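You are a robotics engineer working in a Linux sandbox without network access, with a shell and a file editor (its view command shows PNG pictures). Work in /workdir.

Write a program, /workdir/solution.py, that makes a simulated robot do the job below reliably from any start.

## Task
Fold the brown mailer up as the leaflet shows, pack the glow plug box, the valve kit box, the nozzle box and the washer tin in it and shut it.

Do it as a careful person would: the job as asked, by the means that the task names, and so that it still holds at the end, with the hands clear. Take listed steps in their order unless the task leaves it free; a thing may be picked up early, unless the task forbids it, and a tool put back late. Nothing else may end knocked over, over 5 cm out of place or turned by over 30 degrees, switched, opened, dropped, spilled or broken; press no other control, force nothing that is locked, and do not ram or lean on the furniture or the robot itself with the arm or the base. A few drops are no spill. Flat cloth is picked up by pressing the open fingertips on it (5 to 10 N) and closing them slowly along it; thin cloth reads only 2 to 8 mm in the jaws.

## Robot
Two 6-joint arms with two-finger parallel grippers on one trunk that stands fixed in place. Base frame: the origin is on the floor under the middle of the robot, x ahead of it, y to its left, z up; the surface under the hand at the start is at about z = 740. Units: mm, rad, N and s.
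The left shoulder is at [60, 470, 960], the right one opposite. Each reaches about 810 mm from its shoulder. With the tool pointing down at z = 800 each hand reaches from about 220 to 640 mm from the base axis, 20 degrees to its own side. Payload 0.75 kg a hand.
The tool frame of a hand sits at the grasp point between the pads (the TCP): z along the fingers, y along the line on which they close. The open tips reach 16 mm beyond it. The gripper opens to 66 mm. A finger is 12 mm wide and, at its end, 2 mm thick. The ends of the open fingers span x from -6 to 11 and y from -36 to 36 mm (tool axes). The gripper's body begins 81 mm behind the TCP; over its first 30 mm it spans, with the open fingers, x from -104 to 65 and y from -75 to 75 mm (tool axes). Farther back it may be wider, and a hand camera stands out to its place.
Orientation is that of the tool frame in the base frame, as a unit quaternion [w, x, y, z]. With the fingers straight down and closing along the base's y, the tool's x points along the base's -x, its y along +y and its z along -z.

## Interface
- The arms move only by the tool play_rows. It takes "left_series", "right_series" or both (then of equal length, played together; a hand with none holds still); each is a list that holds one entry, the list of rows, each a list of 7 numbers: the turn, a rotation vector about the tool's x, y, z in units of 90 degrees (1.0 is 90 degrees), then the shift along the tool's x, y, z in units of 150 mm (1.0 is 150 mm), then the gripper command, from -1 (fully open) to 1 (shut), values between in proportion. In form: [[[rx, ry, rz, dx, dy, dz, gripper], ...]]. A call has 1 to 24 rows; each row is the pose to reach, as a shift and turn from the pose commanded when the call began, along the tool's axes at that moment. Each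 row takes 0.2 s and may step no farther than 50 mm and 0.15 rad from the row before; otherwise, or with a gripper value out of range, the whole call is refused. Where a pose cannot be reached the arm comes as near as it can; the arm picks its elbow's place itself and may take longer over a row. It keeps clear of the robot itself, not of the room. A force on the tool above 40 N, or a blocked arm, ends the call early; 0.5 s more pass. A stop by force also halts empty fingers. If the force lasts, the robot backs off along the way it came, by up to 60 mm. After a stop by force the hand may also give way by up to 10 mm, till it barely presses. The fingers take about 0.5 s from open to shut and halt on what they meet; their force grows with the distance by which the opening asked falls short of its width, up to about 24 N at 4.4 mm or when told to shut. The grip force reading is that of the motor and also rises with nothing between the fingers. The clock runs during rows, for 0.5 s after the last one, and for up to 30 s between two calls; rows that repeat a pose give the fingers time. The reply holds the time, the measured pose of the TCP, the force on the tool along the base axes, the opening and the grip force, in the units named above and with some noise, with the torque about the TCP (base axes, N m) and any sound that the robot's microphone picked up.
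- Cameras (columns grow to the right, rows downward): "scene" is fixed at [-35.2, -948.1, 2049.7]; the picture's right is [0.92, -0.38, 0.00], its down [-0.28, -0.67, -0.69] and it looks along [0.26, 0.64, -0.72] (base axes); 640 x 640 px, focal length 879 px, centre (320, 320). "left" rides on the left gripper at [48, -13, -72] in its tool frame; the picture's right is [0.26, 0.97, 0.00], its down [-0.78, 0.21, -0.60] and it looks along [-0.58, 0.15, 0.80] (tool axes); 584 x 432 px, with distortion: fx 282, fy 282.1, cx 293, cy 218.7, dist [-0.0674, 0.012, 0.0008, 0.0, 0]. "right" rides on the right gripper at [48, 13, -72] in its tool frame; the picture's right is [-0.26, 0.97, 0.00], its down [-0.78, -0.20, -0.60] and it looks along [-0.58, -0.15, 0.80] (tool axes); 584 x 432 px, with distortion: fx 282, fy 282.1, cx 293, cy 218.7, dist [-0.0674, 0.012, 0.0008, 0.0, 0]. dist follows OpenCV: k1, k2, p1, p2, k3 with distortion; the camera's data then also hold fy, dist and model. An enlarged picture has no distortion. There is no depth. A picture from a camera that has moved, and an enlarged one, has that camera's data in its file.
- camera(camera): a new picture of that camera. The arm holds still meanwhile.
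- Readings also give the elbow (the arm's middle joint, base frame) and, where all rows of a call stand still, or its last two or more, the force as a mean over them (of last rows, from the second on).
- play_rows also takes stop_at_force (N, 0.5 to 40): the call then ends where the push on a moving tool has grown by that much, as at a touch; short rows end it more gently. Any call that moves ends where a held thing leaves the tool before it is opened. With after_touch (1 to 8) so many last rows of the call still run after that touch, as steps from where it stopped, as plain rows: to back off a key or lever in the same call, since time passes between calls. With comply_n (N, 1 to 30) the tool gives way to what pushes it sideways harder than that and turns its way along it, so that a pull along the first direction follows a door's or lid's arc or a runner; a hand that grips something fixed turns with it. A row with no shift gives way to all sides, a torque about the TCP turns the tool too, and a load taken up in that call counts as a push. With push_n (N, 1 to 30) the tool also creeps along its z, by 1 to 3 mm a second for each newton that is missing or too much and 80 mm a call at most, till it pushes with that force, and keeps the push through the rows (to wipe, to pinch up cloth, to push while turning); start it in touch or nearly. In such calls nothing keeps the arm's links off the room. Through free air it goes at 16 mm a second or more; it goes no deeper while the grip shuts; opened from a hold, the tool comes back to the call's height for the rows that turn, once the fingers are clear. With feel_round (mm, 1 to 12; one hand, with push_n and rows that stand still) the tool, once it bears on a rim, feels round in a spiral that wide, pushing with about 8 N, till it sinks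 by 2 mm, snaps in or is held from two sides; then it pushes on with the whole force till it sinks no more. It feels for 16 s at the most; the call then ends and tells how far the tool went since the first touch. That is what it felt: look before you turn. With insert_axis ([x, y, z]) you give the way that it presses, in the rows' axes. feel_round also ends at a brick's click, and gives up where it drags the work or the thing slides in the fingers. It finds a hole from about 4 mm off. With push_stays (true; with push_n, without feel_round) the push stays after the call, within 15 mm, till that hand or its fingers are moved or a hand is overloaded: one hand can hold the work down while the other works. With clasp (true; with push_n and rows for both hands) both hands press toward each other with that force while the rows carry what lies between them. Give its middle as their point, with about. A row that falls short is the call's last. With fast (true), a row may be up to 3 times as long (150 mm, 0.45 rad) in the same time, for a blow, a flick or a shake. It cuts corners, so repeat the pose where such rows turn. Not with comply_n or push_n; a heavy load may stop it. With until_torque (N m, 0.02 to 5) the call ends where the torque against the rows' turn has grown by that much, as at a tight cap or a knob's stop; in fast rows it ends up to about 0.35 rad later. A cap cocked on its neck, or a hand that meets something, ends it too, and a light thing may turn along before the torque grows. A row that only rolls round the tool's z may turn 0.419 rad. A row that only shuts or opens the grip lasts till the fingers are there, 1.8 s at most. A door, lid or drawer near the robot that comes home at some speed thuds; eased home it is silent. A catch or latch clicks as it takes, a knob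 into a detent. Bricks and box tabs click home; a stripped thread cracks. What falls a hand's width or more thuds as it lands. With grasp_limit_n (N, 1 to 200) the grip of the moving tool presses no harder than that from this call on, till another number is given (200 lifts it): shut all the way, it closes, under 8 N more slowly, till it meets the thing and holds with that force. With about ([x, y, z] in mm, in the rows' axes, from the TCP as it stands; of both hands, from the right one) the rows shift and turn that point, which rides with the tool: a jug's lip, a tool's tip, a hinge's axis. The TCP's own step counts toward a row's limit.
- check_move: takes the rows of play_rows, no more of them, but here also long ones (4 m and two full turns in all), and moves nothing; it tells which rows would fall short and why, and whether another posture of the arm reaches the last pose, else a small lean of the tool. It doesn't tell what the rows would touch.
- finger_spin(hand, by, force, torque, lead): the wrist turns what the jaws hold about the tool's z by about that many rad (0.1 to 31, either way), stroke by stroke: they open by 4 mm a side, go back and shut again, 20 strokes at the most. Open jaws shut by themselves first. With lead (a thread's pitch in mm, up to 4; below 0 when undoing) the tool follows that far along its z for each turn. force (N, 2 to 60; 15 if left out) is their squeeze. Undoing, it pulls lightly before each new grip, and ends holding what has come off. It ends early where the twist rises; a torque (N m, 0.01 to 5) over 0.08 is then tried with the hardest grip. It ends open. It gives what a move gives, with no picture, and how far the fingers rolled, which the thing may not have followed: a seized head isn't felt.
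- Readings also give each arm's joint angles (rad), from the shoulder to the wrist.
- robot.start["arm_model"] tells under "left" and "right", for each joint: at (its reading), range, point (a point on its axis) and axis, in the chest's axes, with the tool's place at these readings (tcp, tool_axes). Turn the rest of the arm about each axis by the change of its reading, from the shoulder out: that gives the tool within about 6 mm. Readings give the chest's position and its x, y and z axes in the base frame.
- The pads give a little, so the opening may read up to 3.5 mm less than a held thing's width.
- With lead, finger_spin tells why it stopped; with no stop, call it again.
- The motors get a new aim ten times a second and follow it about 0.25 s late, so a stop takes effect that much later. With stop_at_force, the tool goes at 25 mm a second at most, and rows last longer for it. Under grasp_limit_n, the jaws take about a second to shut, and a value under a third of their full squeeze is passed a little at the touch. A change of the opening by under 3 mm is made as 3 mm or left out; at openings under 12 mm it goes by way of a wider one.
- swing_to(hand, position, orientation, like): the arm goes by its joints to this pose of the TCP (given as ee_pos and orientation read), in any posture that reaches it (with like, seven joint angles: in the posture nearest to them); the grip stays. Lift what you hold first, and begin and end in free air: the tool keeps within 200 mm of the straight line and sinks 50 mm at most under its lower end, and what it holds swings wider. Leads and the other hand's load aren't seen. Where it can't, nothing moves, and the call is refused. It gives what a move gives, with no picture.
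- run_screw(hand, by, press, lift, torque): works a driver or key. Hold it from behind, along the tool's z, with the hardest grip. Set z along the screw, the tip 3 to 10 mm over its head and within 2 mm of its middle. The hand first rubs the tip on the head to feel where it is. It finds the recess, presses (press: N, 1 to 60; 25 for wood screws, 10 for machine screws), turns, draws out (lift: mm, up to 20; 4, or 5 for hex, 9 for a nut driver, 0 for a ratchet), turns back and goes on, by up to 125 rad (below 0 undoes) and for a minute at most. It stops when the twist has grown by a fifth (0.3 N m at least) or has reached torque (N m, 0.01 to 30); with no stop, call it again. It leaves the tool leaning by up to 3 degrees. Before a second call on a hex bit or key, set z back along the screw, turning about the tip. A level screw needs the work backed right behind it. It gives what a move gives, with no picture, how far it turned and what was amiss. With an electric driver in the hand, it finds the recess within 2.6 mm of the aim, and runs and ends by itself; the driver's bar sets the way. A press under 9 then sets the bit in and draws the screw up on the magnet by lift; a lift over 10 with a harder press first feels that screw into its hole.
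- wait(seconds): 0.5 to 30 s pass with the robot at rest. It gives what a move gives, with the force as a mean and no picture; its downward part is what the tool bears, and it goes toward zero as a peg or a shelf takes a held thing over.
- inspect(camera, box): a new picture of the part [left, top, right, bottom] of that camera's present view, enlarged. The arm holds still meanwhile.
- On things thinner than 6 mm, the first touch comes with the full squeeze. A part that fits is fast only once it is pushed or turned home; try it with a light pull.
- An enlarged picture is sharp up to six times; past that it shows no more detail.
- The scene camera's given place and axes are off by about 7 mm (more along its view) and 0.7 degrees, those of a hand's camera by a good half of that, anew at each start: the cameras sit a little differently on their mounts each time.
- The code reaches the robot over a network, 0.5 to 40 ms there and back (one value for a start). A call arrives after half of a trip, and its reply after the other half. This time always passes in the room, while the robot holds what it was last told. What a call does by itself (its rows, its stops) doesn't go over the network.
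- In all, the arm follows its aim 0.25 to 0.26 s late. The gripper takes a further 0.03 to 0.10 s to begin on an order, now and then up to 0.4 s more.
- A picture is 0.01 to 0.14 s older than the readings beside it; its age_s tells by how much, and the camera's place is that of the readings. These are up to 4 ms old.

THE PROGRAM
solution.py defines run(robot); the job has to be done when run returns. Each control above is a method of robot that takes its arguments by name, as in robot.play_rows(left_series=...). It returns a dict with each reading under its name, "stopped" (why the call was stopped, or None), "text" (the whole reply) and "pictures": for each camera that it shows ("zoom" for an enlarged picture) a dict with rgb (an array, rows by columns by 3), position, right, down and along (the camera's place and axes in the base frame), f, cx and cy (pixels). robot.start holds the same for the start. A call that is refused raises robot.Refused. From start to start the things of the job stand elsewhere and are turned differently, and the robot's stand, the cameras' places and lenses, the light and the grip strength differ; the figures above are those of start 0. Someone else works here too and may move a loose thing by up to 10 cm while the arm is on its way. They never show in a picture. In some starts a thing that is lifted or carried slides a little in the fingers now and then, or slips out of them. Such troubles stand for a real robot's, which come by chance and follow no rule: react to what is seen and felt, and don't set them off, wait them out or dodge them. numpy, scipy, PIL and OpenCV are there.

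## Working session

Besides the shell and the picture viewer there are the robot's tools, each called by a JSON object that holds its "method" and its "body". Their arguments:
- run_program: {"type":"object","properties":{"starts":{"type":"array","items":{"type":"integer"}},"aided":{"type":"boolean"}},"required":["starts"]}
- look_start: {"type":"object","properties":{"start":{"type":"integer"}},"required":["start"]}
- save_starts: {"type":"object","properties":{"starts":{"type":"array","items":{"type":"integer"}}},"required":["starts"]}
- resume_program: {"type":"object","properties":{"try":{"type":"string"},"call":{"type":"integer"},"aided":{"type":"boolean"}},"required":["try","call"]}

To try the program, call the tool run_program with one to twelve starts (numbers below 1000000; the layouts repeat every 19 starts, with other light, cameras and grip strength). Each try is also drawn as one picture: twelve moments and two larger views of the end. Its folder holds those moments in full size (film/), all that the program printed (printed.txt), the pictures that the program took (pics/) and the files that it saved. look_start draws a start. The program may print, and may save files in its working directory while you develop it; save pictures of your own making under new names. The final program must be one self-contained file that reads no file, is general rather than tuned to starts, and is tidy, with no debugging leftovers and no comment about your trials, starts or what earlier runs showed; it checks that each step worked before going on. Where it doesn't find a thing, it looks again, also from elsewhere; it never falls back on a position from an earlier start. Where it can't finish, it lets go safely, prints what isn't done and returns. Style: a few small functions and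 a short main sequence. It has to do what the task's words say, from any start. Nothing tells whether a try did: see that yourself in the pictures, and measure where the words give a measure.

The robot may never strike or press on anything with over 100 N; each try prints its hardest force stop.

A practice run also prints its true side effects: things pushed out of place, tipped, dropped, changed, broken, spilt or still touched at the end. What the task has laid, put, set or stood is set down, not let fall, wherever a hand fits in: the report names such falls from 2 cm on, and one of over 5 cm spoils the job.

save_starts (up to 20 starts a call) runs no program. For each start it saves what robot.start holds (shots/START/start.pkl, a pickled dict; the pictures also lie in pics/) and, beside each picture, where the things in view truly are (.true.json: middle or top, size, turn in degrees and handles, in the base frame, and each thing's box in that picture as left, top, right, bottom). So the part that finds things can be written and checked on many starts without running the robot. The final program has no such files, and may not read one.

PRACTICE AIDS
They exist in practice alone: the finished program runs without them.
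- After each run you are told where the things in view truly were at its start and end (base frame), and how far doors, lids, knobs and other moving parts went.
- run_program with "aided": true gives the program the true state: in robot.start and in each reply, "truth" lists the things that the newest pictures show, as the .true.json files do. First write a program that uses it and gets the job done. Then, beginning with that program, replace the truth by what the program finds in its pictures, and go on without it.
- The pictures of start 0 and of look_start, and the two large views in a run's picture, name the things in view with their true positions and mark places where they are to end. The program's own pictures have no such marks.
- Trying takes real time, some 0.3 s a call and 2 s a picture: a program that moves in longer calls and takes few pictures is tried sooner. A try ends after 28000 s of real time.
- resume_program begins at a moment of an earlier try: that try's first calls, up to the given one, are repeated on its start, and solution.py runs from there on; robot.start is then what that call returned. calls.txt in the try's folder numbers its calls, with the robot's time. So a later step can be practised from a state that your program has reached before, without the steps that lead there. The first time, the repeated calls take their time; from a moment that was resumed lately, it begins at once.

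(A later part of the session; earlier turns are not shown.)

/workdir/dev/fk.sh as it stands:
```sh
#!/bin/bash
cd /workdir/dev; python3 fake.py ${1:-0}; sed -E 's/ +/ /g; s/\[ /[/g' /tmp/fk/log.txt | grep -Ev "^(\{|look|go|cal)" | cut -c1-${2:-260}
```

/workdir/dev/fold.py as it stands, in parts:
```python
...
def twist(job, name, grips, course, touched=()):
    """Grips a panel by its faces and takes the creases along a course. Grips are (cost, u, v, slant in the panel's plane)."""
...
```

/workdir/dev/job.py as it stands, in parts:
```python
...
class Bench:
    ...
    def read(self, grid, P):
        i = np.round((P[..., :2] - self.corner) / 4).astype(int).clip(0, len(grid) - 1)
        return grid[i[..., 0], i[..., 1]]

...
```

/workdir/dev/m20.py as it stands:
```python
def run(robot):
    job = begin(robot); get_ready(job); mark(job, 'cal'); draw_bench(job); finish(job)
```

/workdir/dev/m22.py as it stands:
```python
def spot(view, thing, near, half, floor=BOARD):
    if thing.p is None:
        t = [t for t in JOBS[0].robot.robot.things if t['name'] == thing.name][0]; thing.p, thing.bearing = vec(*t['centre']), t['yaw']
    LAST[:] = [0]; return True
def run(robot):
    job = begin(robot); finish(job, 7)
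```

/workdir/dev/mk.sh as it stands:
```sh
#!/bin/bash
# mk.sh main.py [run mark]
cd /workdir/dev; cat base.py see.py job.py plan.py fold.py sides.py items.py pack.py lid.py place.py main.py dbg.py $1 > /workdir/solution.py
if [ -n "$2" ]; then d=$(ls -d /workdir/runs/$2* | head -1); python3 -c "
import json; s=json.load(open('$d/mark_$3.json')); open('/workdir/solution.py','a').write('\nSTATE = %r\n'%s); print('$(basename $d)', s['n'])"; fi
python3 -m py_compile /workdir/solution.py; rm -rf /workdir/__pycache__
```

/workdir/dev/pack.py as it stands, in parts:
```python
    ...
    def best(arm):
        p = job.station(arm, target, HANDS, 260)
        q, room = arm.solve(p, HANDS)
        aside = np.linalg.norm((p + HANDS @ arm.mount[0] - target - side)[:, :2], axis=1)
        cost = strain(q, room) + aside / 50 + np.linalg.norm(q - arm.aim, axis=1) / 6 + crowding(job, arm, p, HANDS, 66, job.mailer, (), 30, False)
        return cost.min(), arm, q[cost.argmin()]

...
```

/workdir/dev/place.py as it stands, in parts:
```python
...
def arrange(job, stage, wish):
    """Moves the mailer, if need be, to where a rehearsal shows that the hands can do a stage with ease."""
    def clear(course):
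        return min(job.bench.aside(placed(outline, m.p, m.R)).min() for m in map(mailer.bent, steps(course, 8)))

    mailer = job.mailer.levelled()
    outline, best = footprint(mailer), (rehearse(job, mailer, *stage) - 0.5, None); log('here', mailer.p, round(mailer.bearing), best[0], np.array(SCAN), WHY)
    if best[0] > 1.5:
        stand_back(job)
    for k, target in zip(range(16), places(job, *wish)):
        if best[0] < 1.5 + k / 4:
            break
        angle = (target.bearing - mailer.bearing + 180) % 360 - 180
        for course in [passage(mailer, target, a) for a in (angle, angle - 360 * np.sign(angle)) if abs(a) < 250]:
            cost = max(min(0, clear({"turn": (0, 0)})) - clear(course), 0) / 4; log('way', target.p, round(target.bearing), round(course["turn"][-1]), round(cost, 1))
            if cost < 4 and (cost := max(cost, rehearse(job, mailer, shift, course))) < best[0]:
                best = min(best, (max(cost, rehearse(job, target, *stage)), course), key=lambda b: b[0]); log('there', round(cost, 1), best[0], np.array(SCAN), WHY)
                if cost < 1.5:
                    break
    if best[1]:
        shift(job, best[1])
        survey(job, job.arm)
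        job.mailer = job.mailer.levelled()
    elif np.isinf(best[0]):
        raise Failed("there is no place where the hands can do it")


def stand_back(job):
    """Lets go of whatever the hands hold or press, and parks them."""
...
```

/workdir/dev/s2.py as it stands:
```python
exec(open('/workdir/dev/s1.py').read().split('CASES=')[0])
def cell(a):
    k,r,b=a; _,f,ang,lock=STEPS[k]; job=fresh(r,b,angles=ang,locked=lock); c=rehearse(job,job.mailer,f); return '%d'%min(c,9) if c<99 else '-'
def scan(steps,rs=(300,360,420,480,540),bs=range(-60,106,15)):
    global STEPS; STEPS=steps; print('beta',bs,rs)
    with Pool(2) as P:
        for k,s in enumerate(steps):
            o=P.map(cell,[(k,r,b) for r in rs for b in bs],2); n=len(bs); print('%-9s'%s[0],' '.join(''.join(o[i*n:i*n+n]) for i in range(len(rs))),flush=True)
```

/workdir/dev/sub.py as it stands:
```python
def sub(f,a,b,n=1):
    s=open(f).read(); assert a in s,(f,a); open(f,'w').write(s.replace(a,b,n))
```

```bash
cd /workdir/dev; python3 - <<'E'
from sub import sub
sub('place.py','''    if best[0] > 1.5:
        stand_back(job)
''','''    if best[0] < 1.5:
        return
    stand_back(job)
''')
E
./mk.sh m22.py 069_start11 fk7; time ./fk.sh 11 130 | grep -Ev "^(@|thread|choose|gauge|lifter|gripped|grip|put|close)" | head -70
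```

```text
069_start11 467
Not done: pack the things, shut the lid. The reason: the glow plug box could not be put in the box.
ok 11 150 calls 51 pics 371 s
here [325.9 125.1 740. ] 175 -0.5 [] []
hover right 0.5
find glow [563. -163. 762.] -78 wash [441. -224. 761.] -81 nozz [379. -152. 762.] -84 valv [495. -143. 761.] -78
== mark s8 476 24.400000000000002
here [325.9 125.1 740. ] 175 inf [] [Failed('the glow plug box is out of reach'), 1]
way [336. 240. 740.] 20 -155 0.0
there 0.0 1.4211955714077216 [0.7 0.3 0.3 0.5 0.3 0.6 0.5 0.4 0. 1.4] [Failed('the glow plug box is out of reach'), 1]
transfer glow plug box 4.4 right (-12, 180, 0) (-12, 60, array([340., 20., 740.]))
lost
hover right 0.5
find glow [563. -163. 762.] -78 wash [441. -224. 761.] -81 nozz [379. -152. 762.] -84 valv [495. -143. 761.] -78
transfer glow plug box 4.4 right (-12, 180, 0) (-12, 60, array([340., 20., 740.]))
lost
hover right 0.5
find glow [563. -163. 762.] -78 wash [441. -224. 761.] -81 nozz [379. -152. 762.] -84 valv [495. -143. 761.] -78
transfer glow plug box 4.4 right (-12, 180, 0) (-12, 60, array([340., 20., 740.]))
lost
hover right 0.5
find glow [563. -163. 762.] -78 wash [441. -224. 761.] -81 nozz [379. -152. 762.] -84 valv [495. -143. 761.] -78
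transfer glow plug box 4.4 right (-12, 180, 0) (-12, 60, array([340., 20., 740.]))
lost
hover right 0.5
find glow [563. -163. 762.] -78 wash [441. -224. 761.] -81 nozz [379. -152. 762.] -84 valv [495. -143. 761.] -78
transfer glow plug box 4.4 right (-12, 180, 0) (-12, 60, array([340., 20., 740.]))
lost
hover right 0.5
find glow [563. -163. 762.] -78 wash [441. -224. 761.] -81 nozz [379. -152. 762.] -84 valv [495. -143. 761.] -78
transfer glow plug box 4.4 right (-12, 180, 0) (-12, 60, array([340., 20., 740.]))
lost
hover right 0.5
find glow [563. -163. 762.] -78 wash [441. -224. 761.] -81 nozz [379. -152. 762.] -84 valv [495. -143. 761.] -78
transfer glow plug box 4.4 right (-12, 180, 0) (-12, 60, array([340., 20., 740.]))
lost
hover right 0.5
find glow [563. -163. 762.] -78 wash [441. -224. 761.] -81 nozz [379. -152. 762.] -84 valv [495. -143. 761.] -78
FAILED the glow plug box could not be put in the box
here [334.3 245.1 740. ] 20 1.0913005629133992 [0.7 0.3 0.3 0.5 0.3 0.6 0.5 0.5 0. 1.6] [Failed('the glow plug box is out of reach
transfer glow plug box 4.4 right (-12, 180, 0) (-12, 60, array([340., 20., 740.]))
lost
hover right 0.5
find glow [563. -163. 762.] -78 wash [441. -224. 761.] -81 nozz [379. -152. 762.] -84 valv [495. -143. 761.] -78
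transfer glow plug box 4.4 right (-12, 180, 0) (-12, 60, array([340., 20., 740.]))
lost
hover right 0.5
find glow [563. -163. 762.] -78 wash [441. -224. 761.] -81 nozz [379. -152. 762.] -84 valv [495. -143. 761.] -78
transfer glow plug box 4.4 right (-12, 180, 0) (-12, 60, array([340., 20., 740.]))
lost
hover right 0.5
find glow [563. -163. 762.] -78 wash [441. -224. 761.] -81 nozz [379. -152. 762.] -84 valv [495. -143. 761.] -78
transfer glow plug box 4.4 right (-12, 180, 0) (-12, 60, array([340., 20., 740.]))
lost
hover right 0.5
find glow [563. -163. 762.] -78 wash [441. -224. 761.] -81 nozz [379. -152. 762.] -84 valv [495. -143. 761.] -78
transfer glow plug box 4.4 right (-12, 180, 0) (-12, 60, array([340., 20., 740.]))
lost
hover right 0.5
find glow [563. -163. 762.] -78 wash [441. -224. 761.] -81 nozz [379. -152. 762.] -84 valv [495. -143. 761.] -78
transfer glow plug box 4.4 right (-12, 180, 0) (-12, 60, array([340., 20., 740.]))
lost
hover right 0.5
find glow [563. -163. 762.] -78 wash [441. -224. 761.] -81 nozz [379. -152. 762.] -84 valv [495. -143. 761.] -78
transfer glow plug box 4.4 right (-12, 180, 0) (-12, 60, array([340., 20., 740.]))
lost
hover right 0.5
find glow [563. -163. 762.] -78 wash [441. -224. 761.] -81 nozz [379. -152. 762.] -84 valv [495. -143. 761.] -78
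FAILED the glow plug box could not be put in the box
here [334.9 246.7 740. ] 20 0.9893543758225869 [0.7 0.3 0.3 0.5 0.3 0.6 0.5 0.5 0. 1.5] [Failed('the glow plug box is out of reach
transfer glow plug box 4.4 right (-12, 180, 0) (-12, 60, array([340., 20., 740.]))
real	0m30.872s
user	0m53.507s
sys	0m1.376s
```

```bash
cd /workdir/dev; ./mk.sh m20.py; cat > s5.py <<'E'
exec(open('/workdir/dev/s2.py').read())
def tw(a0,a1,side='L',top=95):
    e='back ear'+side; s=1 if side=='L' else -1
    return ('%s%d-%d/%d'%(side,a0,a1,top),lambda j:twist(j,e,[(abs(sl+37)/50,u,-3*s,sl*s) for sl in range(-60,-9,7) for u in (18,24)],{'back':(0,25,top,46),e:(a0,a0,a1,a1)},['back','wing'+side]),{e:36,'front':84},[])
scan([tw(*a) for a in ((56,30),(56,30,'L',80),(56,56),(70,30),(70,50),(75,75),(90,90),(45,15),(56,30,'R'),(70,50,'R'))],rs=(320,360,400,440,480,520),bs=range(-70,91,10))
E
nohup python3 s5.py > /tmp/s5.out 2>&1 &
```

```text
(no output)
```

{"method": "run_program", "body": {"starts": [1,2,3,4,6,7,11,13,15,19], "aided": true}}

```text
start 1: the program crashed; ended at 41 s after 33 calls; force stops 0; side effects: none; picture: runs/086_start1/film.png
truly, at the start (base frame, mm): brown mailer middle [397.0, 155.0, 741.0], turned -64.0 degrees; glow plug box middle [515.0, -230.0, 762.0], turned -93.0 degrees; brown mailer inside top [400.0, 157.0, 743.0], turned -64.0 degrees; valve kit box middle [454.0, -193.0, 761.0], turned -93.0 degrees; nozzle box middle [340.0, -173.0, 762.0], turned -99.0 degrees; washer tin middle [381.0, -258.0, 761.0], turned -96.0 degrees; spares board middle [423.0, -220.0, 746.0], turned -96.0 degrees; brown mailer front wall middle [322.0, 119.0, 741.0], turned to 0.0 degrees (shut 90.0, open 0.0); brown mailer right front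 ear middle [374.0, 17.0, 741.0], turned to -0.0 degrees (shut 90.0, open 0.0); brown mailer right outer wall middle [451.0, 46.0, 741.0], turned to -0.0 degrees (shut 90.0, open 0.0); brown mailer right inner wall middle [480.0, -12.0, 741.0], turned to 0.0 degrees (shut 90.0, open 0.0); brown mailer left front ear middle [273.0, 221.0, 741.0], turned to -0.0 degrees (shut 90.0, open 0.0); blue cloth middle [363.0, -409.0, 758.0], its own corners [[484.0, -383.0, 751.0], [438.0, -460.0, 741.0], [268.0, -389.0, 741.0], [374.0, -319.0, 748.0]], 26% lying open; brown mailer right wall top middle [465.0, 17.0, 741.0], turned to 0.0 degrees (shut 90.0, open 0.0); brown mailer back wall middle [471.0, 192.0, 741.0], turned to -0.0 degrees (shut 90.0, open 0.0); brown mailer left outer wall middle [342.0, 265.0, 741.0], turned to -0.0 degrees (shut 90.0, open 0.0)
truly, at the end (base frame, mm): brown mailer middle [397.0, 155.0, 741.0], turned -64.0 degrees; glow plug box middle [515.0, -230.0, 762.0], turned -93.0 degrees; brown mailer inside top [400.0, 157.0, 743.0], turned -64.0 degrees; valve kit box middle [454.0, -193.0, 761.0], turned -93.0 degrees; nozzle box middle [340.0, -173.0, 762.0], turned -99.0 degrees; washer tin middle [381.0, -258.0, 761.0], turned -96.0 degrees; blue cloth middle [363.0, -409.0, 758.0], its own corners [[484.0, -383.0, 751.0], [438.0, -460.0, 741.0], [268.0, -389.0, 741.0], [374.0, -319.0, 748.0]], 26% lying open; orange t-shirt middle [440.0, 536.0, 783.0], its own corners (two of the hem, then the upper outer ends) [[321.0, 541.0, 749.0], [479.0, 550.0, 745.0], [336.0, 424.0, 756.0], [366.0, 620.0, 749.0]], the middle of its top edge [565.0, 459.0, 746.0], 14% lying open; brown mailer left inner wall middle [313.0, 322.0, 741.0], turned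 to 0.0 degrees (shut 90.0, open 0.0); brown mailer left wall top middle [328.0, 294.0, 741.0], turned to 0.0 degrees (shut 90.0, open 0.0); laundry tray middle [446.0, 528.0, 762.0], turned -92.0 degrees; brown mailer left outer wall middle [342.0, 265.0, 741.0], turned to -0.0 degrees (shut 90.0, open 0.0); brown mailer left back ear middle [419.0, 293.0, 741.0], turned to 0.0 degrees (shut 90.0, open 0.0); brown mailer left front ear middle [273.0, 221.0, 741.0], turned to -0.0 degrees (shut 90.0, open 0.0); spares board middle [423.0, -220.0, 746.0], turned -96.0 degrees; brown mailer left lid wing middle [498.0, 321.0, 741.0], turned to 0.0 degrees (shut 90.0, open 0.0)
truly, parts that move: brown mailer front wall turns from 90 (shut) to 0 (open) degrees: 0 at the start, 0 to 0 on the way, 0 at the end; brown mailer right front ear turns from 90 (shut) to 0 (open) degrees: -0 at the start, -0 to -0 on the way, -0 at the end; brown mailer right outer wall turns from 90 (shut) to 0 (open) degrees: -0 at the start, -0 to -0 on the way, -0 at the end; brown mailer right inner wall turns from 90 (shut) to 0 (open) degrees: 0 at the start, 0 to 0 on the way, 0 at the end; brown mailer left front ear turns from 90 (shut) to 0 (open) degrees: -0 at the start, -0 to -0 on the way, -0 at the end; brown mailer right wall top turns from 90 (shut) to 0 (open) degrees: 0 at the start, 0 to 0 on the way, 0 at the end; brown mailer back wall turns from 90 (shut) to 0 (open) degrees: -0 at the start, -0 to -0 on the way, -0 at the end; brown mailer left outer wall turns from 90 (shut) to 0 (open) degrees: -0 at the start, -0 to -0 on the way, -0 at the end
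Traceback (most recent call last):
  File "solution.py", line 1734, in run
    job = begin(robot); get_ready(job); mark(job, 'cal'); draw_bench(job); finish(job)
                        ~~~~~~~~~^^^^^
  File "solution.py", line 662, in get_ready
    raise Failed("the two hands do not see the mailer in the same place")
<run_path>.Failed: the two hands do not see the mailer in the same place

start 2: the program ran to its end; ended at 209 s after 107 calls; force stops 0; side effects: none; picture: runs/086_start2/film.png
truly, at the start (base frame, mm): brown mailer middle [438.0, 228.0, 741.0], turned -67.0 degrees; glow plug box middle [564.0, -96.0, 762.0], turned -81.0 degrees; brown mailer inside top [441.0, 229.0, 743.0], turned -67.0 degrees; valve kit box middle [497.0, -73.0, 761.0], turned -81.0 degrees; nozzle box middle [381.0, -78.0, 762.0], turned -87.0 degrees; washer tin middle [440.0, -152.0, 761.0], turned -84.0 degrees; brown mailer front wall middle [361.0, 196.0, 741.0], turned to 0.0 degrees (shut 90.0, open 0.0); spares board middle [473.0, -106.0, 746.0], turned -84.0 degrees; brown mailer left front ear middle [318.0, 301.0, 741.0], turned to -0.0 degrees (shut 90.0, open 0.0); brown mailer right front ear middle [406.0, 91.0, 741.0], turned to -0.0 degrees (shut 90.0, open 0.0); brown mailer left outer wall middle [390.0, 341.0, 741.0], turned to -0.0 degrees (shut 90.0, open 0.0); brown mailer right outer wall middle [485.0, 115.0, 741.0], turned to -0.0 degrees (shut 90.0, open 0.0); brown mailer back wall middle [514.0, 260.0, 741.0], turned to -0.0 degrees (shut 90.0, open 0.0); brown mailer left wall top middle [378.0, 370.0, 741.0], turned to 0.0 degrees (shut 90.0, open 0.0); brown mailer right wall top middle [498.0, 85.0, 741.0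], turned to 0.0 degrees (shut 90.0, open 0.0); brown mailer right inner wall middle [510.0, 56.0, 741.0], turned to 0.0 degrees (shut 90.0, open 0.0)
truly, at the end (base frame, mm): brown mailer middle [471.0, 237.0, 758.0], turned -76.0 degrees; glow plug box middle [564.0, -96.0, 762.0], turned -81.0 degrees; brown mailer inside top [475.0, 238.0, 760.0], turned -76.0 degrees; valve kit box middle [497.0, -73.0, 761.0], turned -81.0 degrees; nozzle box middle [381.0, -78.0, 762.0], turned -87.0 degrees; washer tin middle [440.0, -152.0, 761.0], turned -84.0 degrees; brown mailer left inner wall middle [427.0, 417.0, 781.0], turned to 0.4 degrees (shut 90.0, open 0.0); brown mailer left front ear middle [369.0, 327.0, 783.0], turned to 0.0 degrees (shut 90.0, open 0.0); brown mailer left wall top middle [434.0, 386.0, 776.0], turned to 0.5 degrees (shut 90.0, open 0.0); orange t-shirt middle [391.0, 601.0, 783.0], its own corners (two of the hem, then the upper outer ends) [[273.0, 591.0, 749.0], [428.0, 621.0, 745.0], [303.0, 477.0, 756.0], [307.0, 675.0, 749.0]], the middle of its top edge [525.0, 541.0, 746.0], 14% lying open; brown mailer left outer wall middle [442.0, 355.0, 772.0], turned to 1.8 degrees (shut 90.0, open 0.0); blue cloth middle [436.0, -346.0, 758.0], its own corners [[553.0, -305.0, 751.0], [516.0, -386.0, 741.0], [338.0, -338.0, 741.0], [435.0, -255.0, 748.0]], 26% lying open; laundry tray middle [399.0, 594.0, 762.0], turned -85.0 degrees; brown mailer left back ear middle [524.0, 366.0, 774.0], turned to 0.0 degrees (shut 90.0, open 0.0); brown mailer front wall middle [395.0, 217.0, 771.0], turned to 33.7 degrees (shut 90.0, open 0.0); brown mailer left lid wing middle [607.0, 374.0, 779.0], turned to 0.0 degrees (shut 90.0, open 0.0)
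truly, parts that move: brown mailer front wall turns from 90 (shut) to 0 (open) degrees: 0 at the start, 0 to 67.3 on the way, 33.7 at the end; brown mailer left front ear turns from 90 (shut) to 0 (open) degrees: -0 at the start, -0 to -0 on the way, 0 at the end; brown mailer right front ear turns from 90 (shut) to 0 (open) degrees: -0 at the start, -0.1 to -0 on the way, -0 at the end; brown mailer left outer wall turns from 90 (shut) to 0 (open) degrees: -0 at the start, -0 to 1.8 on the way, 1.8 at the end; brown mailer right outer wall turns from 90 (shut) to 0 (open) degrees: -0 at the start, -0 to 2.4 on the way, 0.9 at the end; brown mailer back wall turns from 90 (shut) to 0 (open) degrees: -0 at the start, -0 to 3.4 on the way, 1.7 at the end; brown mailer left wall top turns from 90 (shut) to 0 (open) degrees: 0 at the start, 0 to 0.5 on the way, 0.5 at the end; brown mailer right wall top turns from 90 (shut) to 0 (open) degrees: 0 at the start, -0.1 to 8.5 on the way, 2.5 at the end
Not done: fold up the front wall, fold up the back wall, fold the left side, fold the left wing, fold the right side, fold the right wing, find the things, pack the things, shut the lid. The reason: the mailer could not be made out.

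start 3: the program ran to its end; ended at 111 s after 73 calls; force stops 3, the hardest at 60 N; side effects: none; picture: runs/086_start3/film.png
truly, at the start (base frame, mm): brown mailer middle [403.0, 209.0, 741.0], turned -68.0 degrees; glow plug box middle [603.0, -98.0, 762.0], turned -75.0 degrees; brown mailer inside top [407.0, 211.0, 743.0], turned -68.0 degrees; valve kit box middle [534.0, -82.0, 761.0], turned -75.0 degrees; nozzle box middle [419.0, -99.0, 762.0], turned -81.0 degrees; washer tin middle [485.0, -167.0, 761.0], turned -78.0 degrees; brown mailer front wall middle [327.0, 178.0, 741.0], turned to 0.0 degrees (shut 90.0, open 0.0); brown mailer right front ear middle [370.0, 73.0, 741.0], turned to -0.0 degrees (shut 90.0, open 0.0); spares board middle [513.0, -118.0, 746.0], turned -78.0 degrees; brown mailer right inner wall middle [473.0, 36.0, 741.0], turned to 0.0 degrees (shut 90.0, open 0.0); brown mailer right wall top middle [461.0, 66.0, 741.0], turned to 0.0 degrees (shut 90.0, open 0.0); brown mailer right outer wall middle [449.0, 96.0, 741.0], turned to -0.0 degrees (shut 90.0, open 0.0); brown mailer left front ear middle [285.0, 284.0, 741.0], turned to -0.0 degrees (shut 90.0, open 0.0); brown mailer left outer wall middle [358.0, 323.0, 741.0], turned to -0.0 degrees (shut 90.0, open 0.0); brown mailer back wall middle [481.0, 240.0, 741.0], turned to -0.0 degrees (shut 90.0, open 0.0); brown mailer right back ear middle [522.0, 134.0, 741.0], turned to 0.0 degrees (shut 90.0, open 0.0)
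truly, at the end (base frame, mm): brown mailer middle [404.0, 208.0, 742.0], turned -68.0 degrees; glow plug box middle [603.0, -98.0, 762.0], turned -75.0 degrees; brown mailer inside top [407.0, 210.0, 743.0], turned -68.0 degrees; valve kit box middle [534.0, -82.0, 761.0], turned -75.0 degrees; nozzle box middle [419.0, -99.0, 762.0], turned -81.0 degrees; washer tin middle [485.0, -167.0, 761.0], turned -78.0 degrees; orange t-shirt middle [341.0, 589.0, 783.0], its own corners (two of the hem, then the upper outer ends) [[225.0, 563.0, 749.0], [376.0, 613.0, 745.0], [270.0, 454.0, 756.0], [248.0, 651.0, 749.0]], the middle of its top edge [482.0, 547.0, 746.0], 14% lying open; brown mailer left inner wall middle [334.0, 381.0, 742.0], turned to -0.0 degrees (shut 90.0, open 0.0); brown mailer left wall top middle [346.0, 352.0, 742.0], turned to -0.0 degrees (shut 90.0, open 0.0); laundry tray middle [350.0, 583.0, 762.0], turned -77.0 degrees; brown mailer left outer wall middle [358.0, 322.0, 742.0], turned to 0.0 degrees (shut 90.0, open 0.0); brown mailer left front ear middle [285.0, 283.0, 742.0], turned to 0.0 degrees (shut 90.0, open 0.0); brown mailer left back ear middle [437.0, 344.0, 742.0], turned to 0.0 degrees (shut 90.0, open 0.0); blue cloth middle [510.0, -344.0, 758.0], its own corners [[621.0, -288.0, 751.0], [595.0, -374.0, 741.0], [413.0, -349.0, 741.0], [497.0, -254.0, 748.0]], 26% lying open; brown mailer left lid wing middle [518.0, 366.0, 742.0], turned to 0.0 degrees (shut 90.0, open 0.0); brown mailer front wall middle [327.0, 177.0, 742.0], turned to 0.0 degrees (shut 90.0, open 0.0)
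truly, parts that move: brown mailer front wall turns from 90 (shut) to 0 (open) degrees: 0 at the start, 0 to 0 on the way, 0 at the end; brown mailer right front ear turns from 90 (shut) to 0 (open) degrees: -0 at the start, -0 to -0 on the way, 0 at the end; brown mailer right inner wall turns from 90 (shut) to 0 (open) degrees: 0 at the start, 0 to 0 on the way, 0 at the end; brown mailer right wall top turns from 90 (shut) to 0 (open) degrees: 0 at the start, 0 to 0 on the way, -0 at the end; brown mailer right outer wall turns from 90 (shut) to 0 (open) degrees: -0 at the start, -0 to -0 on the way, 0 at the end; brown mailer left front ear turns from 90 (shut) to 0 (open) degrees: -0 at the start, -0 to -0 on the way, 0 at the end; brown mailer left outer wall turns from 90 (shut) to 0 (open) degrees: -0 at the start, -0 to -0 on the way, 0 at the end; brown mailer back wall turns from 90 (shut) to 0 (open) degrees: -0 at the start, -0 to -0 on the way, -0 at the end
Not done: lift the front wall, fold up the front wall, fold up the back wall, fold the left side, fold the left wing, fold the right side, fold the right wing, find the things, pack the things, shut the lid. The reason: the left hand was stopped (stopped in row 2 (left hand): the force on the tool passed its limit at 49 N (the readings are from after the stop); the commanded pose is now the measured one).

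start 4: the program ran to its end; ended at 900 s after 363 calls; force stops 0; side effects: none; picture: runs/086_start4/film.png
truly, at the start (base frame, mm): brown mailer middle [379.0, 329.0, 741.0], turned -66.0 degrees; glow plug box middle [573.0, -12.0, 762.0], turned -74.0 degrees; brown mailer inside top [382.0, 330.0, 743.0], turned -66.0 degrees; valve kit box middle [504.0, 3.0, 761.0], turned -74.0 degrees; nozzle box middle [389.0, -14.0, 762.0], turned -80.0 degrees; washer tin middle [455.0, -81.0, 761.0], turned -77.0 degrees; brown mailer back wall middle [455.0, 362.0, 741.0], turned to -0.0 degrees (shut 90.0, open 0.0); brown mailer left back ear middle [408.0, 466.0, 741.0], turned to 0.0 degrees (shut 90.0, open 0.0); brown mailer lid middle [529.0, 395.0, 741.0], turned to -0.0 degrees (shut 90.0, open 0.0); brown mailer left lid wing middle [488.0, 490.0, 741.0], turned to 0.0 degrees (shut 90.0, open 0.0); brown mailer left outer wall middle [329.0, 441.0, 741.0], turned to -0.0 degrees (shut 90.0, open 0.0); brown mailer left wall top middle [316.0, 470.0, 741.0], turned to 0.0 degrees (shut 90.0, open 0.0); brown mailer right back ear middle [499.0, 258.0, 741.0], turned to 0.0 degrees (shut 90.0, open 0.0); spares board middle [483.0, -32.0, 746.0], turned -77.0 degrees; brown mailer left inner wall middle [303.0, 499.0, 741.0], turned to 0.0 degrees (shut 90.0, open 0.0); brown mailer front wall middle [303.0, 295.0, 741.0], turned to 0.0 degrees (shut 90.0, open 0.0)
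truly, at the end (base frame, mm): brown mailer middle [337.0, 291.0, 769.0], turned -90.0 degrees; glow plug box middle [573.0, -12.0, 762.0], turned -74.0 degrees; nozzle box middle [389.0, -14.0, 762.0], turned -80.0 degrees; washer tin middle [455.0, -81.0, 761.0], turned -77.0 degrees; brown mailer left wall top middle [366.0, 381.0, 820.0], turned to 79.9 degrees (shut 90.0, open 0.0); brown mailer left front ear middle [324.0, 381.0, 810.0], turned to 89.4 degrees (shut 90.0, open 0.0); brown mailer left outer wall middle [351.0, 384.0, 794.0], turned to 89.5 degrees (shut 90.0, open 0.0); brown mailer front wall middle [304.0, 291.0, 823.0], turned to 87.6 degrees (shut 90.0, open 0.0); brown mailer left back ear middle [410.0, 382.0, 765.0], turned to 89.1 degrees (shut 90.0, open 0.0); brown mailer right front ear middle [304.0, 177.0, 822.0], turned to -0.6 degrees (shut 90.0, open 0.0); brown mailer back wall middle [412.0, 291.0, 742.0], turned to 31.4 degrees (shut 90.0, open 0.0); brown mailer left lid wing middle [493.0, 395.0, 742.0], turned to 1.2 degrees (shut 90.0, open 0.0); orange t-shirt middle [291.0, 701.0, 783.0], its own corners (two of the hem, then the upper outer ends) [[175.0, 677.0, 749.0], [326.0, 725.0, 745.0], [218.0, 568.0, 756.0], [199.0, 765.0, 749.0]], the middle of its top edge [432.0, 658.0, 746.0], 14% lying open; blue cloth middle [446.0, -234.0, 758.0], its own corners [[558.0, -180.0, 751.0], [531.0, -265.0, 741.0], [349.0, -238.0, 741.0], [435.0, -144.0, 748.0]], 26% lying open; brown mailer right outer wall middle [338.0, 168.0, 770.0], turned to 0.0 degrees (shut 90.0, open 0.0); brown mailer lid middle [493.0, 292.0, 742.0], turned to -0.5 degrees (shut 90.0, open 0.0)
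truly, parts that move: brown mailer back wall turns from 90 (shut) to 0 (open) degrees: -0 at the start, -0.7 to 85.9 on the way, 31.4 at the end; brown mailer left back ear turns from 90 (shut) to 0 (open) degrees: 0 at the start, 0 to 91.1 on the way, 89.1 at the end; brown mailer lid turns from 90 (shut) to 0 (open) degrees: -0 at the start, -0.5 to 3.2 on the way, -0.5 at the end; brown mailer left lid wing turns from 90 (shut) to 0 (open) degrees: 0 at the start, 0 to 2.1 on the way, 1.2 at the end; brown mailer left outer wall turns from 90 (shut) to 0 (open) degrees: -0 at the start, -0.9 to 90.1 on the way, 89.5 at the end; brown mailer left wall top turns from 90 (shut) to 0 (open) degrees: 0 at the start, -1.7 to 87.2 on the way, 79.9 at the end; brown mailer right back ear turns from 90 (shut) to 0 (open) degrees: 0 at the start, 0 to 0.2 on the way, 0.2 at the end; brown mailer left inner wall turns from 90 (shut) to 0 (open) degrees: 0 at the start, 0 to 100.1 on the way, 99.2 at the end
Not done: fold the left wing, fold the right side, fold the right wing, find the things, pack the things, shut the lid. The reason: the mailer could not be made out.

start 6: the program crashed; ended at 40 s after 33 calls; force stops 0; side effects: none; picture: runs/086_start6/film.png
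truly, at the start (base frame, mm): brown mailer middle [377.0, 210.0, 741.0], turned -71.0 degrees; glow plug box middle [333.0, -144.0, 762.0], turned 107.0 degrees; brown mailer inside top [381.0, 211.0, 743.0], turned -71.0 degrees; valve kit box middle [402.0, -158.0, 761.0], turned 107.0 degrees; nozzle box middle [516.0, -138.0, 762.0], turned 101.0 degrees; washer tin middle [449.0, -72.0, 761.0], turned 104.0 degrees; spares board middle [422.0, -122.0, 746.0], turned 104.0 degrees; blue cloth middle [396.0, -353.0, 758.0], its own corners [[512.0, -309.0, 751.0], [477.0, -391.0, 741.0], [298.0, -347.0, 741.0], [393.0, -262.0, 748.0]], 26% lying open; brown mailer front wall middle [299.0, 182.0, 741.0], turned to 0.0 degrees (shut 90.0, open 0.0); brown mailer right inner wall middle [438.0, 33.0, 741.0], turned to 0.0 degrees (shut 90.0, open 0.0); brown mailer back wall middle [455.0, 237.0, 741.0], turned to -0.0 degrees (shut 90.0, open 0.0); brown mailer left outer wall middle [337.0, 325.0, 741.0], turned to -0.0 degrees (shut 90.0, open 0.0); brown mailer left front ear middle [262.0, 290.0, 741.0], turned to -0.0 degrees (shut 90.0, open 0.0); brown mailer right outer wall middle [417.0, 94.0, 741.0], turned to -0.0 degrees (shut 90.0, open 0.0); brown mailer right wall top middle [428.0, 63.0, 741.0], turned to 0.0 degrees (shut 90.0, open 0.0); brown mailer right front ear middle [337.0, 76.0, 741.0], turned to -0.0 degrees (shut 90.0, open 0.0)
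truly, at the end (base frame, mm): brown mailer middle [377.0, 210.0, 741.0], turned -71.0 degrees; glow plug box middle [333.0, -144.0, 762.0], turned 107.0 degrees; brown mailer inside top [381.0, 211.0, 743.0], turned -71.0 degrees; valve kit box middle [402.0, -158.0, 761.0], turned 107.0 degrees; nozzle box middle [516.0, -138.0, 762.0], turned 101.0 degrees; washer tin middle [449.0, -72.0, 761.0], turned 104.0 degrees; orange t-shirt middle [329.0, 593.0, 783.0], its own corners (two of the hem, then the upper outer ends) [[211.0, 580.0, 749.0], [366.0, 614.0, 745.0], [244.0, 467.0, 756.0], [243.0, 665.0, 749.0]], the middle of its top edge [464.0, 537.0, 746.0], 14% lying open; brown mailer left inner wall middle [316.0, 386.0, 741.0], turned to 0.0 degrees (shut 90.0, open 0.0); blue cloth middle [396.0, -353.0, 758.0], its own corners [[512.0, -309.0, 751.0], [477.0, -391.0, 741.0], [298.0, -347.0, 741.0], [393.0, -262.0, 748.0]], 26% lying open; brown mailer left wall top middle [326.0, 356.0, 741.0], turned to 0.0 degrees (shut 90.0, open 0.0); brown mailer left outer wall middle [337.0, 325.0, 741.0], turned to -0.0 degrees (shut 90.0, open 0.0); laundry tray middle [337.0, 586.0, 762.0], turned -84.0 degrees; brown mailer left front ear middle [262.0, 290.0, 741.0], turned to -0.0 degrees (shut 90.0, open 0.0); brown mailer left back ear middle [417.0, 344.0, 741.0], turned to 0.0 degrees (shut 90.0, open 0.0); brown mailer left lid wing middle [499.0, 361.0, 741.0], turned to 0.0 degrees (shut 90.0, open 0.0); brown mailer front wall middle [299.0, 182.0, 741.0], turned to 0.0 degrees (shut 90.0, open 0.0)
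truly, parts that move: brown mailer front wall turns from 90 (shut) to 0 (open) degrees: 0 at the start, 0 to 0 on the way, 0 at the end; brown mailer right inner wall turns from 90 (shut) to 0 (open) degrees: 0 at the start, 0 to 0 on the way, 0 at the end; brown mailer back wall turns from 90 (shut) to 0 (open) degrees: -0 at the start, -0 to -0 on the way, -0 at the end; brown mailer left outer wall turns from 90 (shut) to 0 (open) degrees: -0 at the start, -0 to -0 on the way, -0 at the end; brown mailer left front ear turns from 90 (shut) to 0 (open) degrees: -0 at the start, -0 to -0 on the way, -0 at the end; brown mailer right outer wall turns from 90 (shut) to 0 (open) degrees: -0 at the start, -0 to -0 on the way, -0 at the end; brown mailer right wall top turns from 90 (shut) to 0 (open) degrees: 0 at the start, 0 to 0 on the way, 0 at the end; brown mailer right front ear turns from 90 (shut) to 0 (open) degrees: -0 at the start, -0 to -0 on the way, -0 at the end
Traceback (most recent call last):
  File "solution.py", line 1734, in run
    job = begin(robot); get_ready(job); mark(job, 'cal'); draw_bench(job); finish(job)
                        ~~~~~~~~~^^^^^
  File "solution.py", line 662, in get_ready
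    raise Failed("the two hands do not see the mailer in the same place")
<run_path>.Failed: the two hands do not see the mailer in the same place

start 7: the program ran to its end; ended at 460 s after 196 calls; force stops 0; side effects: none; picture: runs/086_start7/film.png
truly, at the start (base frame, mm): brown mailer middle [441.0, 225.0, 741.0], turned -52.0 degrees; glow plug box middle [612.0, -115.0, 762.0], turned -76.0 degrees; brown mailer inside top [444.0, 227.0, 743.0], turned -52.0 degrees; valve kit box middle [543.0, -98.0, 761.0], turned -76.0 degrees; nozzle box middle [428.0, -113.0, 762.0], turned -82.0 degrees; washer tin middle [492.0, -181.0, 761.0], turned -79.0 degrees; brown mailer front wall middle [376.0, 174.0, 741.0], turned to 0.0 degrees (shut 90.0, open 0.0); blue cloth middle [500.0, -338.0, 758.0], its own corners [[609.0, -280.0, 751.0], [585.0, -366.0, 741.0], [403.0, -345.0, 741.0], [485.0, -249.0, 748.0]], 26% lying open; brown mailer right front ear middle [447.0, 85.0, 741.0], turned to -0.0 degrees (shut 90.0, open 0.0); brown mailer right outer wall middle [516.0, 128.0, 741.0], turned to -0.0 degrees (shut 90.0, open 0.0); brown mailer left front ear middle [307.0, 264.0, 741.0], turned to -0.0 degrees (shut 90.0, open 0.0); brown mailer right wall top middle [536.0, 103.0, 741.0], turned to 0.0 degrees (shut 90.0, open 0.0); brown mailer left outer wall middle [365.0, 321.0, 741.0], turned to -0.0 degrees (shut 90.0, open 0.0); brown mailer back wall middle [506.0, 276.0, 741.0], turned to -0.0 degrees (shut 90.0, open 0.0); brown mailer right inner wall middle [556.0, 78.0, 741.0], turned to 0.0 degrees (shut 90.0, open 0.0); brown mailer right back ear middle [575.0, 185.0, 741.0], turned to 0.0 degrees (shut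 90.0, open 0.0)
truly, at the end (base frame, mm): brown mailer middle [523.0, 151.0, 742.0], turned -127.0 degrees; glow plug box middle [610.0, -153.0, 762.0], turned -84.0 degrees; brown mailer inside top [527.0, 149.0, 743.0], turned -127.0 degrees; valve kit box middle [545.0, -127.0, 761.0], turned -84.0 degrees; nozzle box middle [429.0, -125.0, 762.0], turned -90.0 degrees; washer tin middle [483.0, -202.0, 761.0], turned -87.0 degrees; orange t-shirt middle [312.0, 591.0, 783.0], its own corners (two of the hem, then the upper outer ends) [[197.0, 563.0, 749.0], [346.0, 616.0, 745.0], [244.0, 455.0, 756.0], [218.0, 651.0, 749.0]], the middle of its top edge [454.0, 552.0, 746.0], 14% lying open; laundry tray middle [321.0, 585.0, 762.0], turned -76.0 degrees; blue cloth middle [500.0, -338.0, 758.0], its own corners [[609.0, -280.0, 751.0], [585.0, -366.0, 741.0], [403.0, -345.0, 741.0], [485.0, -249.0, 748.0]], 26% lying open; brown mailer left front ear middle [533.0, 287.0, 759.0], turned to -0.5 degrees (shut 90.0, open 0.0); brown mailer front wall middle [463.0, 197.0, 760.0], turned to 40.7 degrees (shut 90.0, open 0.0); brown mailer right front ear middle [395.0, 107.0, 760.0], turned to -0.1 degrees (shut 90.0, open 0.0)
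truly, parts that move: brown mailer front wall turns from 90 (shut) to 0 (open) degrees: 0 at the start, 0 to 78.3 on the way, 40.7 at the end; brown mailer right front ear turns from 90 (shut) to 0 (open) degrees: -0 at the start, -0.7 to -0 on the way, -0.1 at the end; brown mailer right outer wall turns from 90 (shut) to 0 (open) degrees: -0 at the start, -0.6 to 2.4 on the way, 0.1 at the end; brown mailer left front ear turns from 90 (shut) to 0 (open) degrees: -0 at the start, -0.5 to -0 on the way, -0.5 at the end; brown mailer right wall top turns from 90 (shut) to 0 (open) degrees: 0 at the start, -0.4 to 8 on the way, 1.1 at the end; brown mailer left outer wall turns from 90 (shut) to 0 (open) degrees: -0 at the start, -0.1 to 0.6 on the way, 0 at the end; brown mailer back wall turns from 90 (shut) to 0 (open) degrees: -0 at the start, -1.7 to 3.4 on the way, 0.1 at the end; brown mailer right inner wall turns from 90 (shut) to 0 (open) degrees: 0 at the start, -0.3 to 7.2 on the way, 1 at the end
Not done: fold up the front wall, fold up the back wall, fold the left side, fold the left wing, fold the right side, fold the right wing, find the things, pack the things, shut the lid. The reason: the mailer is not where it was.

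start 11: the program ran to its end; ended at 1100 s after 369 calls; force stops 0; side effects: none; picture: runs/086_start11/film.png
truly, at the start (base frame, mm): brown mailer middle [353.0, 149.0, 741.0], turned -78.0 degrees; glow plug box middle [563.0, -163.0, 762.0], turned -78.0 degrees; brown mailer inside top [357.0, 150.0, 743.0], turned -78.0 degrees; valve kit box middle [495.0, -143.0, 761.0], turned -78.0 degrees; nozzle box middle [379.0, -152.0, 762.0], turned -84.0 degrees; washer tin middle [441.0, -224.0, 761.0], turned -81.0 degrees; spares board middle [472.0, -177.0, 746.0], turned -81.0 degrees; brown mailer front wall middle [272.0, 132.0, 741.0], turned to 0.0 degrees (shut 90.0, open 0.0); brown mailer right outer wall middle [378.0, 29.0, 741.0], turned to -0.0 degrees (shut 90.0, open 0.0); brown mailer right front ear middle [297.0, 21.0, 741.0], turned to -0.0 degrees (shut 90.0, open 0.0); brown mailer back wall middle [434.0, 166.0, 741.0], turned to -0.0 degrees (shut 90.0, open 0.0); brown mailer right wall top middle [385.0, -3.0, 741.0], turned to 0.0 degrees (shut 90.0, open 0.0); brown mailer right inner wall middle [392.0, -34.0, 741.0], turned to 0.0 degrees (shut 90.0, open 0.0); blue cloth middle [428.0, -404.0, 758.0], its own corners [[543.0, -357.0, 751.0], [510.0, -441.0, 741.0], [330.0, -401.0, 741.0], [422.0, -313.0, 748.0]], 26% lying open; brown mailer right back ear middle [456.0, 55.0, 741.0], turned to 0.0 degrees (shut 90.0, open 0.0); brown mailer left front ear middle [250.0, 243.0, 741.0], turned to -0.0 degrees (shut 90.0, open 0.0)
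truly, at the end (base frame, mm): brown mailer middle [256.0, 125.0, 741.0], turned -78.0 degrees; glow plug box middle [563.0, -163.0, 762.0], turned -78.0 degrees; brown mailer inside top [260.0, 126.0, 743.0], turned -78.0 degrees; valve kit box middle [495.0, -143.0, 761.0], turned -78.0 degrees; nozzle box middle [379.0, -152.0, 762.0], turned -84.0 degrees; washer tin middle [441.0, -224.0, 761.0], turned -81.0 degrees; orange t-shirt middle [338.0, 540.0, 783.0], its own corners (two of the hem, then the upper outer ends) [[220.0, 524.0, 749.0], [374.0, 561.0, 745.0], [255.0, 412.0, 756.0], [250.0, 609.0, 749.0]], the middle of its top edge [474.0, 486.0, 746.0], 14% lying open; brown mailer left lid wing middle [309.0, 242.0, 850.0], turned to -1.3 degrees (shut 90.0, open 0.0); laundry tray middle [346.0, 533.0, 762.0], turned -82.0 degrees; blue cloth middle [428.0, -404.0, 758.0], its own corners [[543.0, -357.0, 751.0], [510.0, -441.0, 741.0], [330.0, -401.0, 741.0], [422.0, -313.0, 748.0]], 26% lying open; brown mailer tuck flap middle [344.0, 144.0, 926.0], turned to 0.1 degrees (shut 90.0, open 0.0); brown mailer left inner wall middle [218.0, 305.0, 755.0], turned to 26.8 degrees (shut 90.0, open 0.0); brown mailer left back ear middle [287.0, 248.0, 769.0], turned to 9.3 degrees (shut 90.0, open 0.0); brown mailer left wall top middle [224.0, 277.0, 742.0], turned to 0.9 degrees (shut 90.0, open 0.0); brown mailer lid middle [330.0, 141.0, 850.0], turned to -0.0 degrees (shut 90.0, open 0.0); brown mailer left outer wall middle [231.0, 245.0, 741.0], turned to -0.0 degrees (shut 90.0, open 0.0)
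truly, parts that move: brown mailer front wall turns from 90 (shut) to 0 (open) degrees: 0 at the start, 0 to 140.5 on the way, 83.6 at the end; brown mailer right outer wall turns from 90 (shut) to 0 (open) degrees: -0 at the start, -0.8 to 2.4 on the way, 0 at the end; brown mailer right front ear turns from 90 (shut) to 0 (open) degrees: -0 at the start, -8.5 to -0 on the way, -1.4 at the end; brown mailer back wall turns from 90 (shut) to 0 (open) degrees: -0 at the start, -0.1 to 137 on the way, 78.9 at the end; brown mailer right wall top turns from 90 (shut) to 0 (open) degrees: 0 at the start, -0.3 to 0.2 on the way, -0.1 at the end; brown mailer right inner wall turns from 90 (shut) to 0 (open) degrees: 0 at the start, 0 to 0.6 on the way, 0.1 at the end; brown mailer right back ear turns from 90 (shut) to 0 (open) degrees: 0 at the start, -3.5 to 0.2 on the way, -1.1 at the end; brown mailer left front ear turns from 90 (shut) to 0 (open) degrees: -0 at the start, -8.5 to 16.4 on the way, 6.7 at the end
Not done: fold the left side, fold the left wing, fold the right side, fold the right wing, find the things, pack the things, shut the lid. The reason: the left hand was stopped (out of reach).

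start 13: the program ran to its end; ended at 713 s after 254 calls; force stops 0; side effects: none; picture: runs/086_start13/film.png
truly, at the start (base frame, mm): brown mailer middle [302.0, 328.0, 741.0], turned -80.0 degrees; glow plug box middle [524.0, -11.0, 762.0], turned -74.0 degrees; brown mailer inside top [306.0, 329.0, 743.0], turned -80.0 degrees; valve kit box middle [454.0, 4.0, 761.0], turned -74.0 degrees; nozzle box middle [340.0, -16.0, 762.0], turned -80.0 degrees; washer tin middle [407.0, -82.0, 761.0], turned -77.0 degrees; brown mailer back wall middle [384.0, 343.0, 741.0], turned to -0.0 degrees (shut 90.0, open 0.0); brown mailer lid middle [464.0, 357.0, 741.0], turned to -0.0 degrees (shut 90.0, open 0.0); brown mailer left back ear middle [363.0, 454.0, 741.0], turned to 0.0 degrees (shut 90.0, open 0.0); spares board middle [434.0, -32.0, 746.0], turned -77.0 degrees; brown mailer left lid wing middle [447.0, 458.0, 741.0], turned to 0.0 degrees (shut 90.0, open 0.0); brown mailer right back ear middle [402.0, 230.0, 741.0], turned to 0.0 degrees (shut 90.0, open 0.0); brown mailer right lid wing middle [483.0, 255.0, 741.0], turned to 0.0 degrees (shut 90.0, open 0.0); brown mailer tuck flap middle [541.0, 370.0, 741.0], turned to -0.0 degrees (shut 90.0, open 0.0); brown mailer left outer wall middle [281.0, 449.0, 741.0], turned to -0.0 degrees (shut 90.0, open 0.0); brown mailer right outer wall middle [323.0, 207.0, 741.0], turned to -0.0 degrees (shut 90.0, open 0.0)
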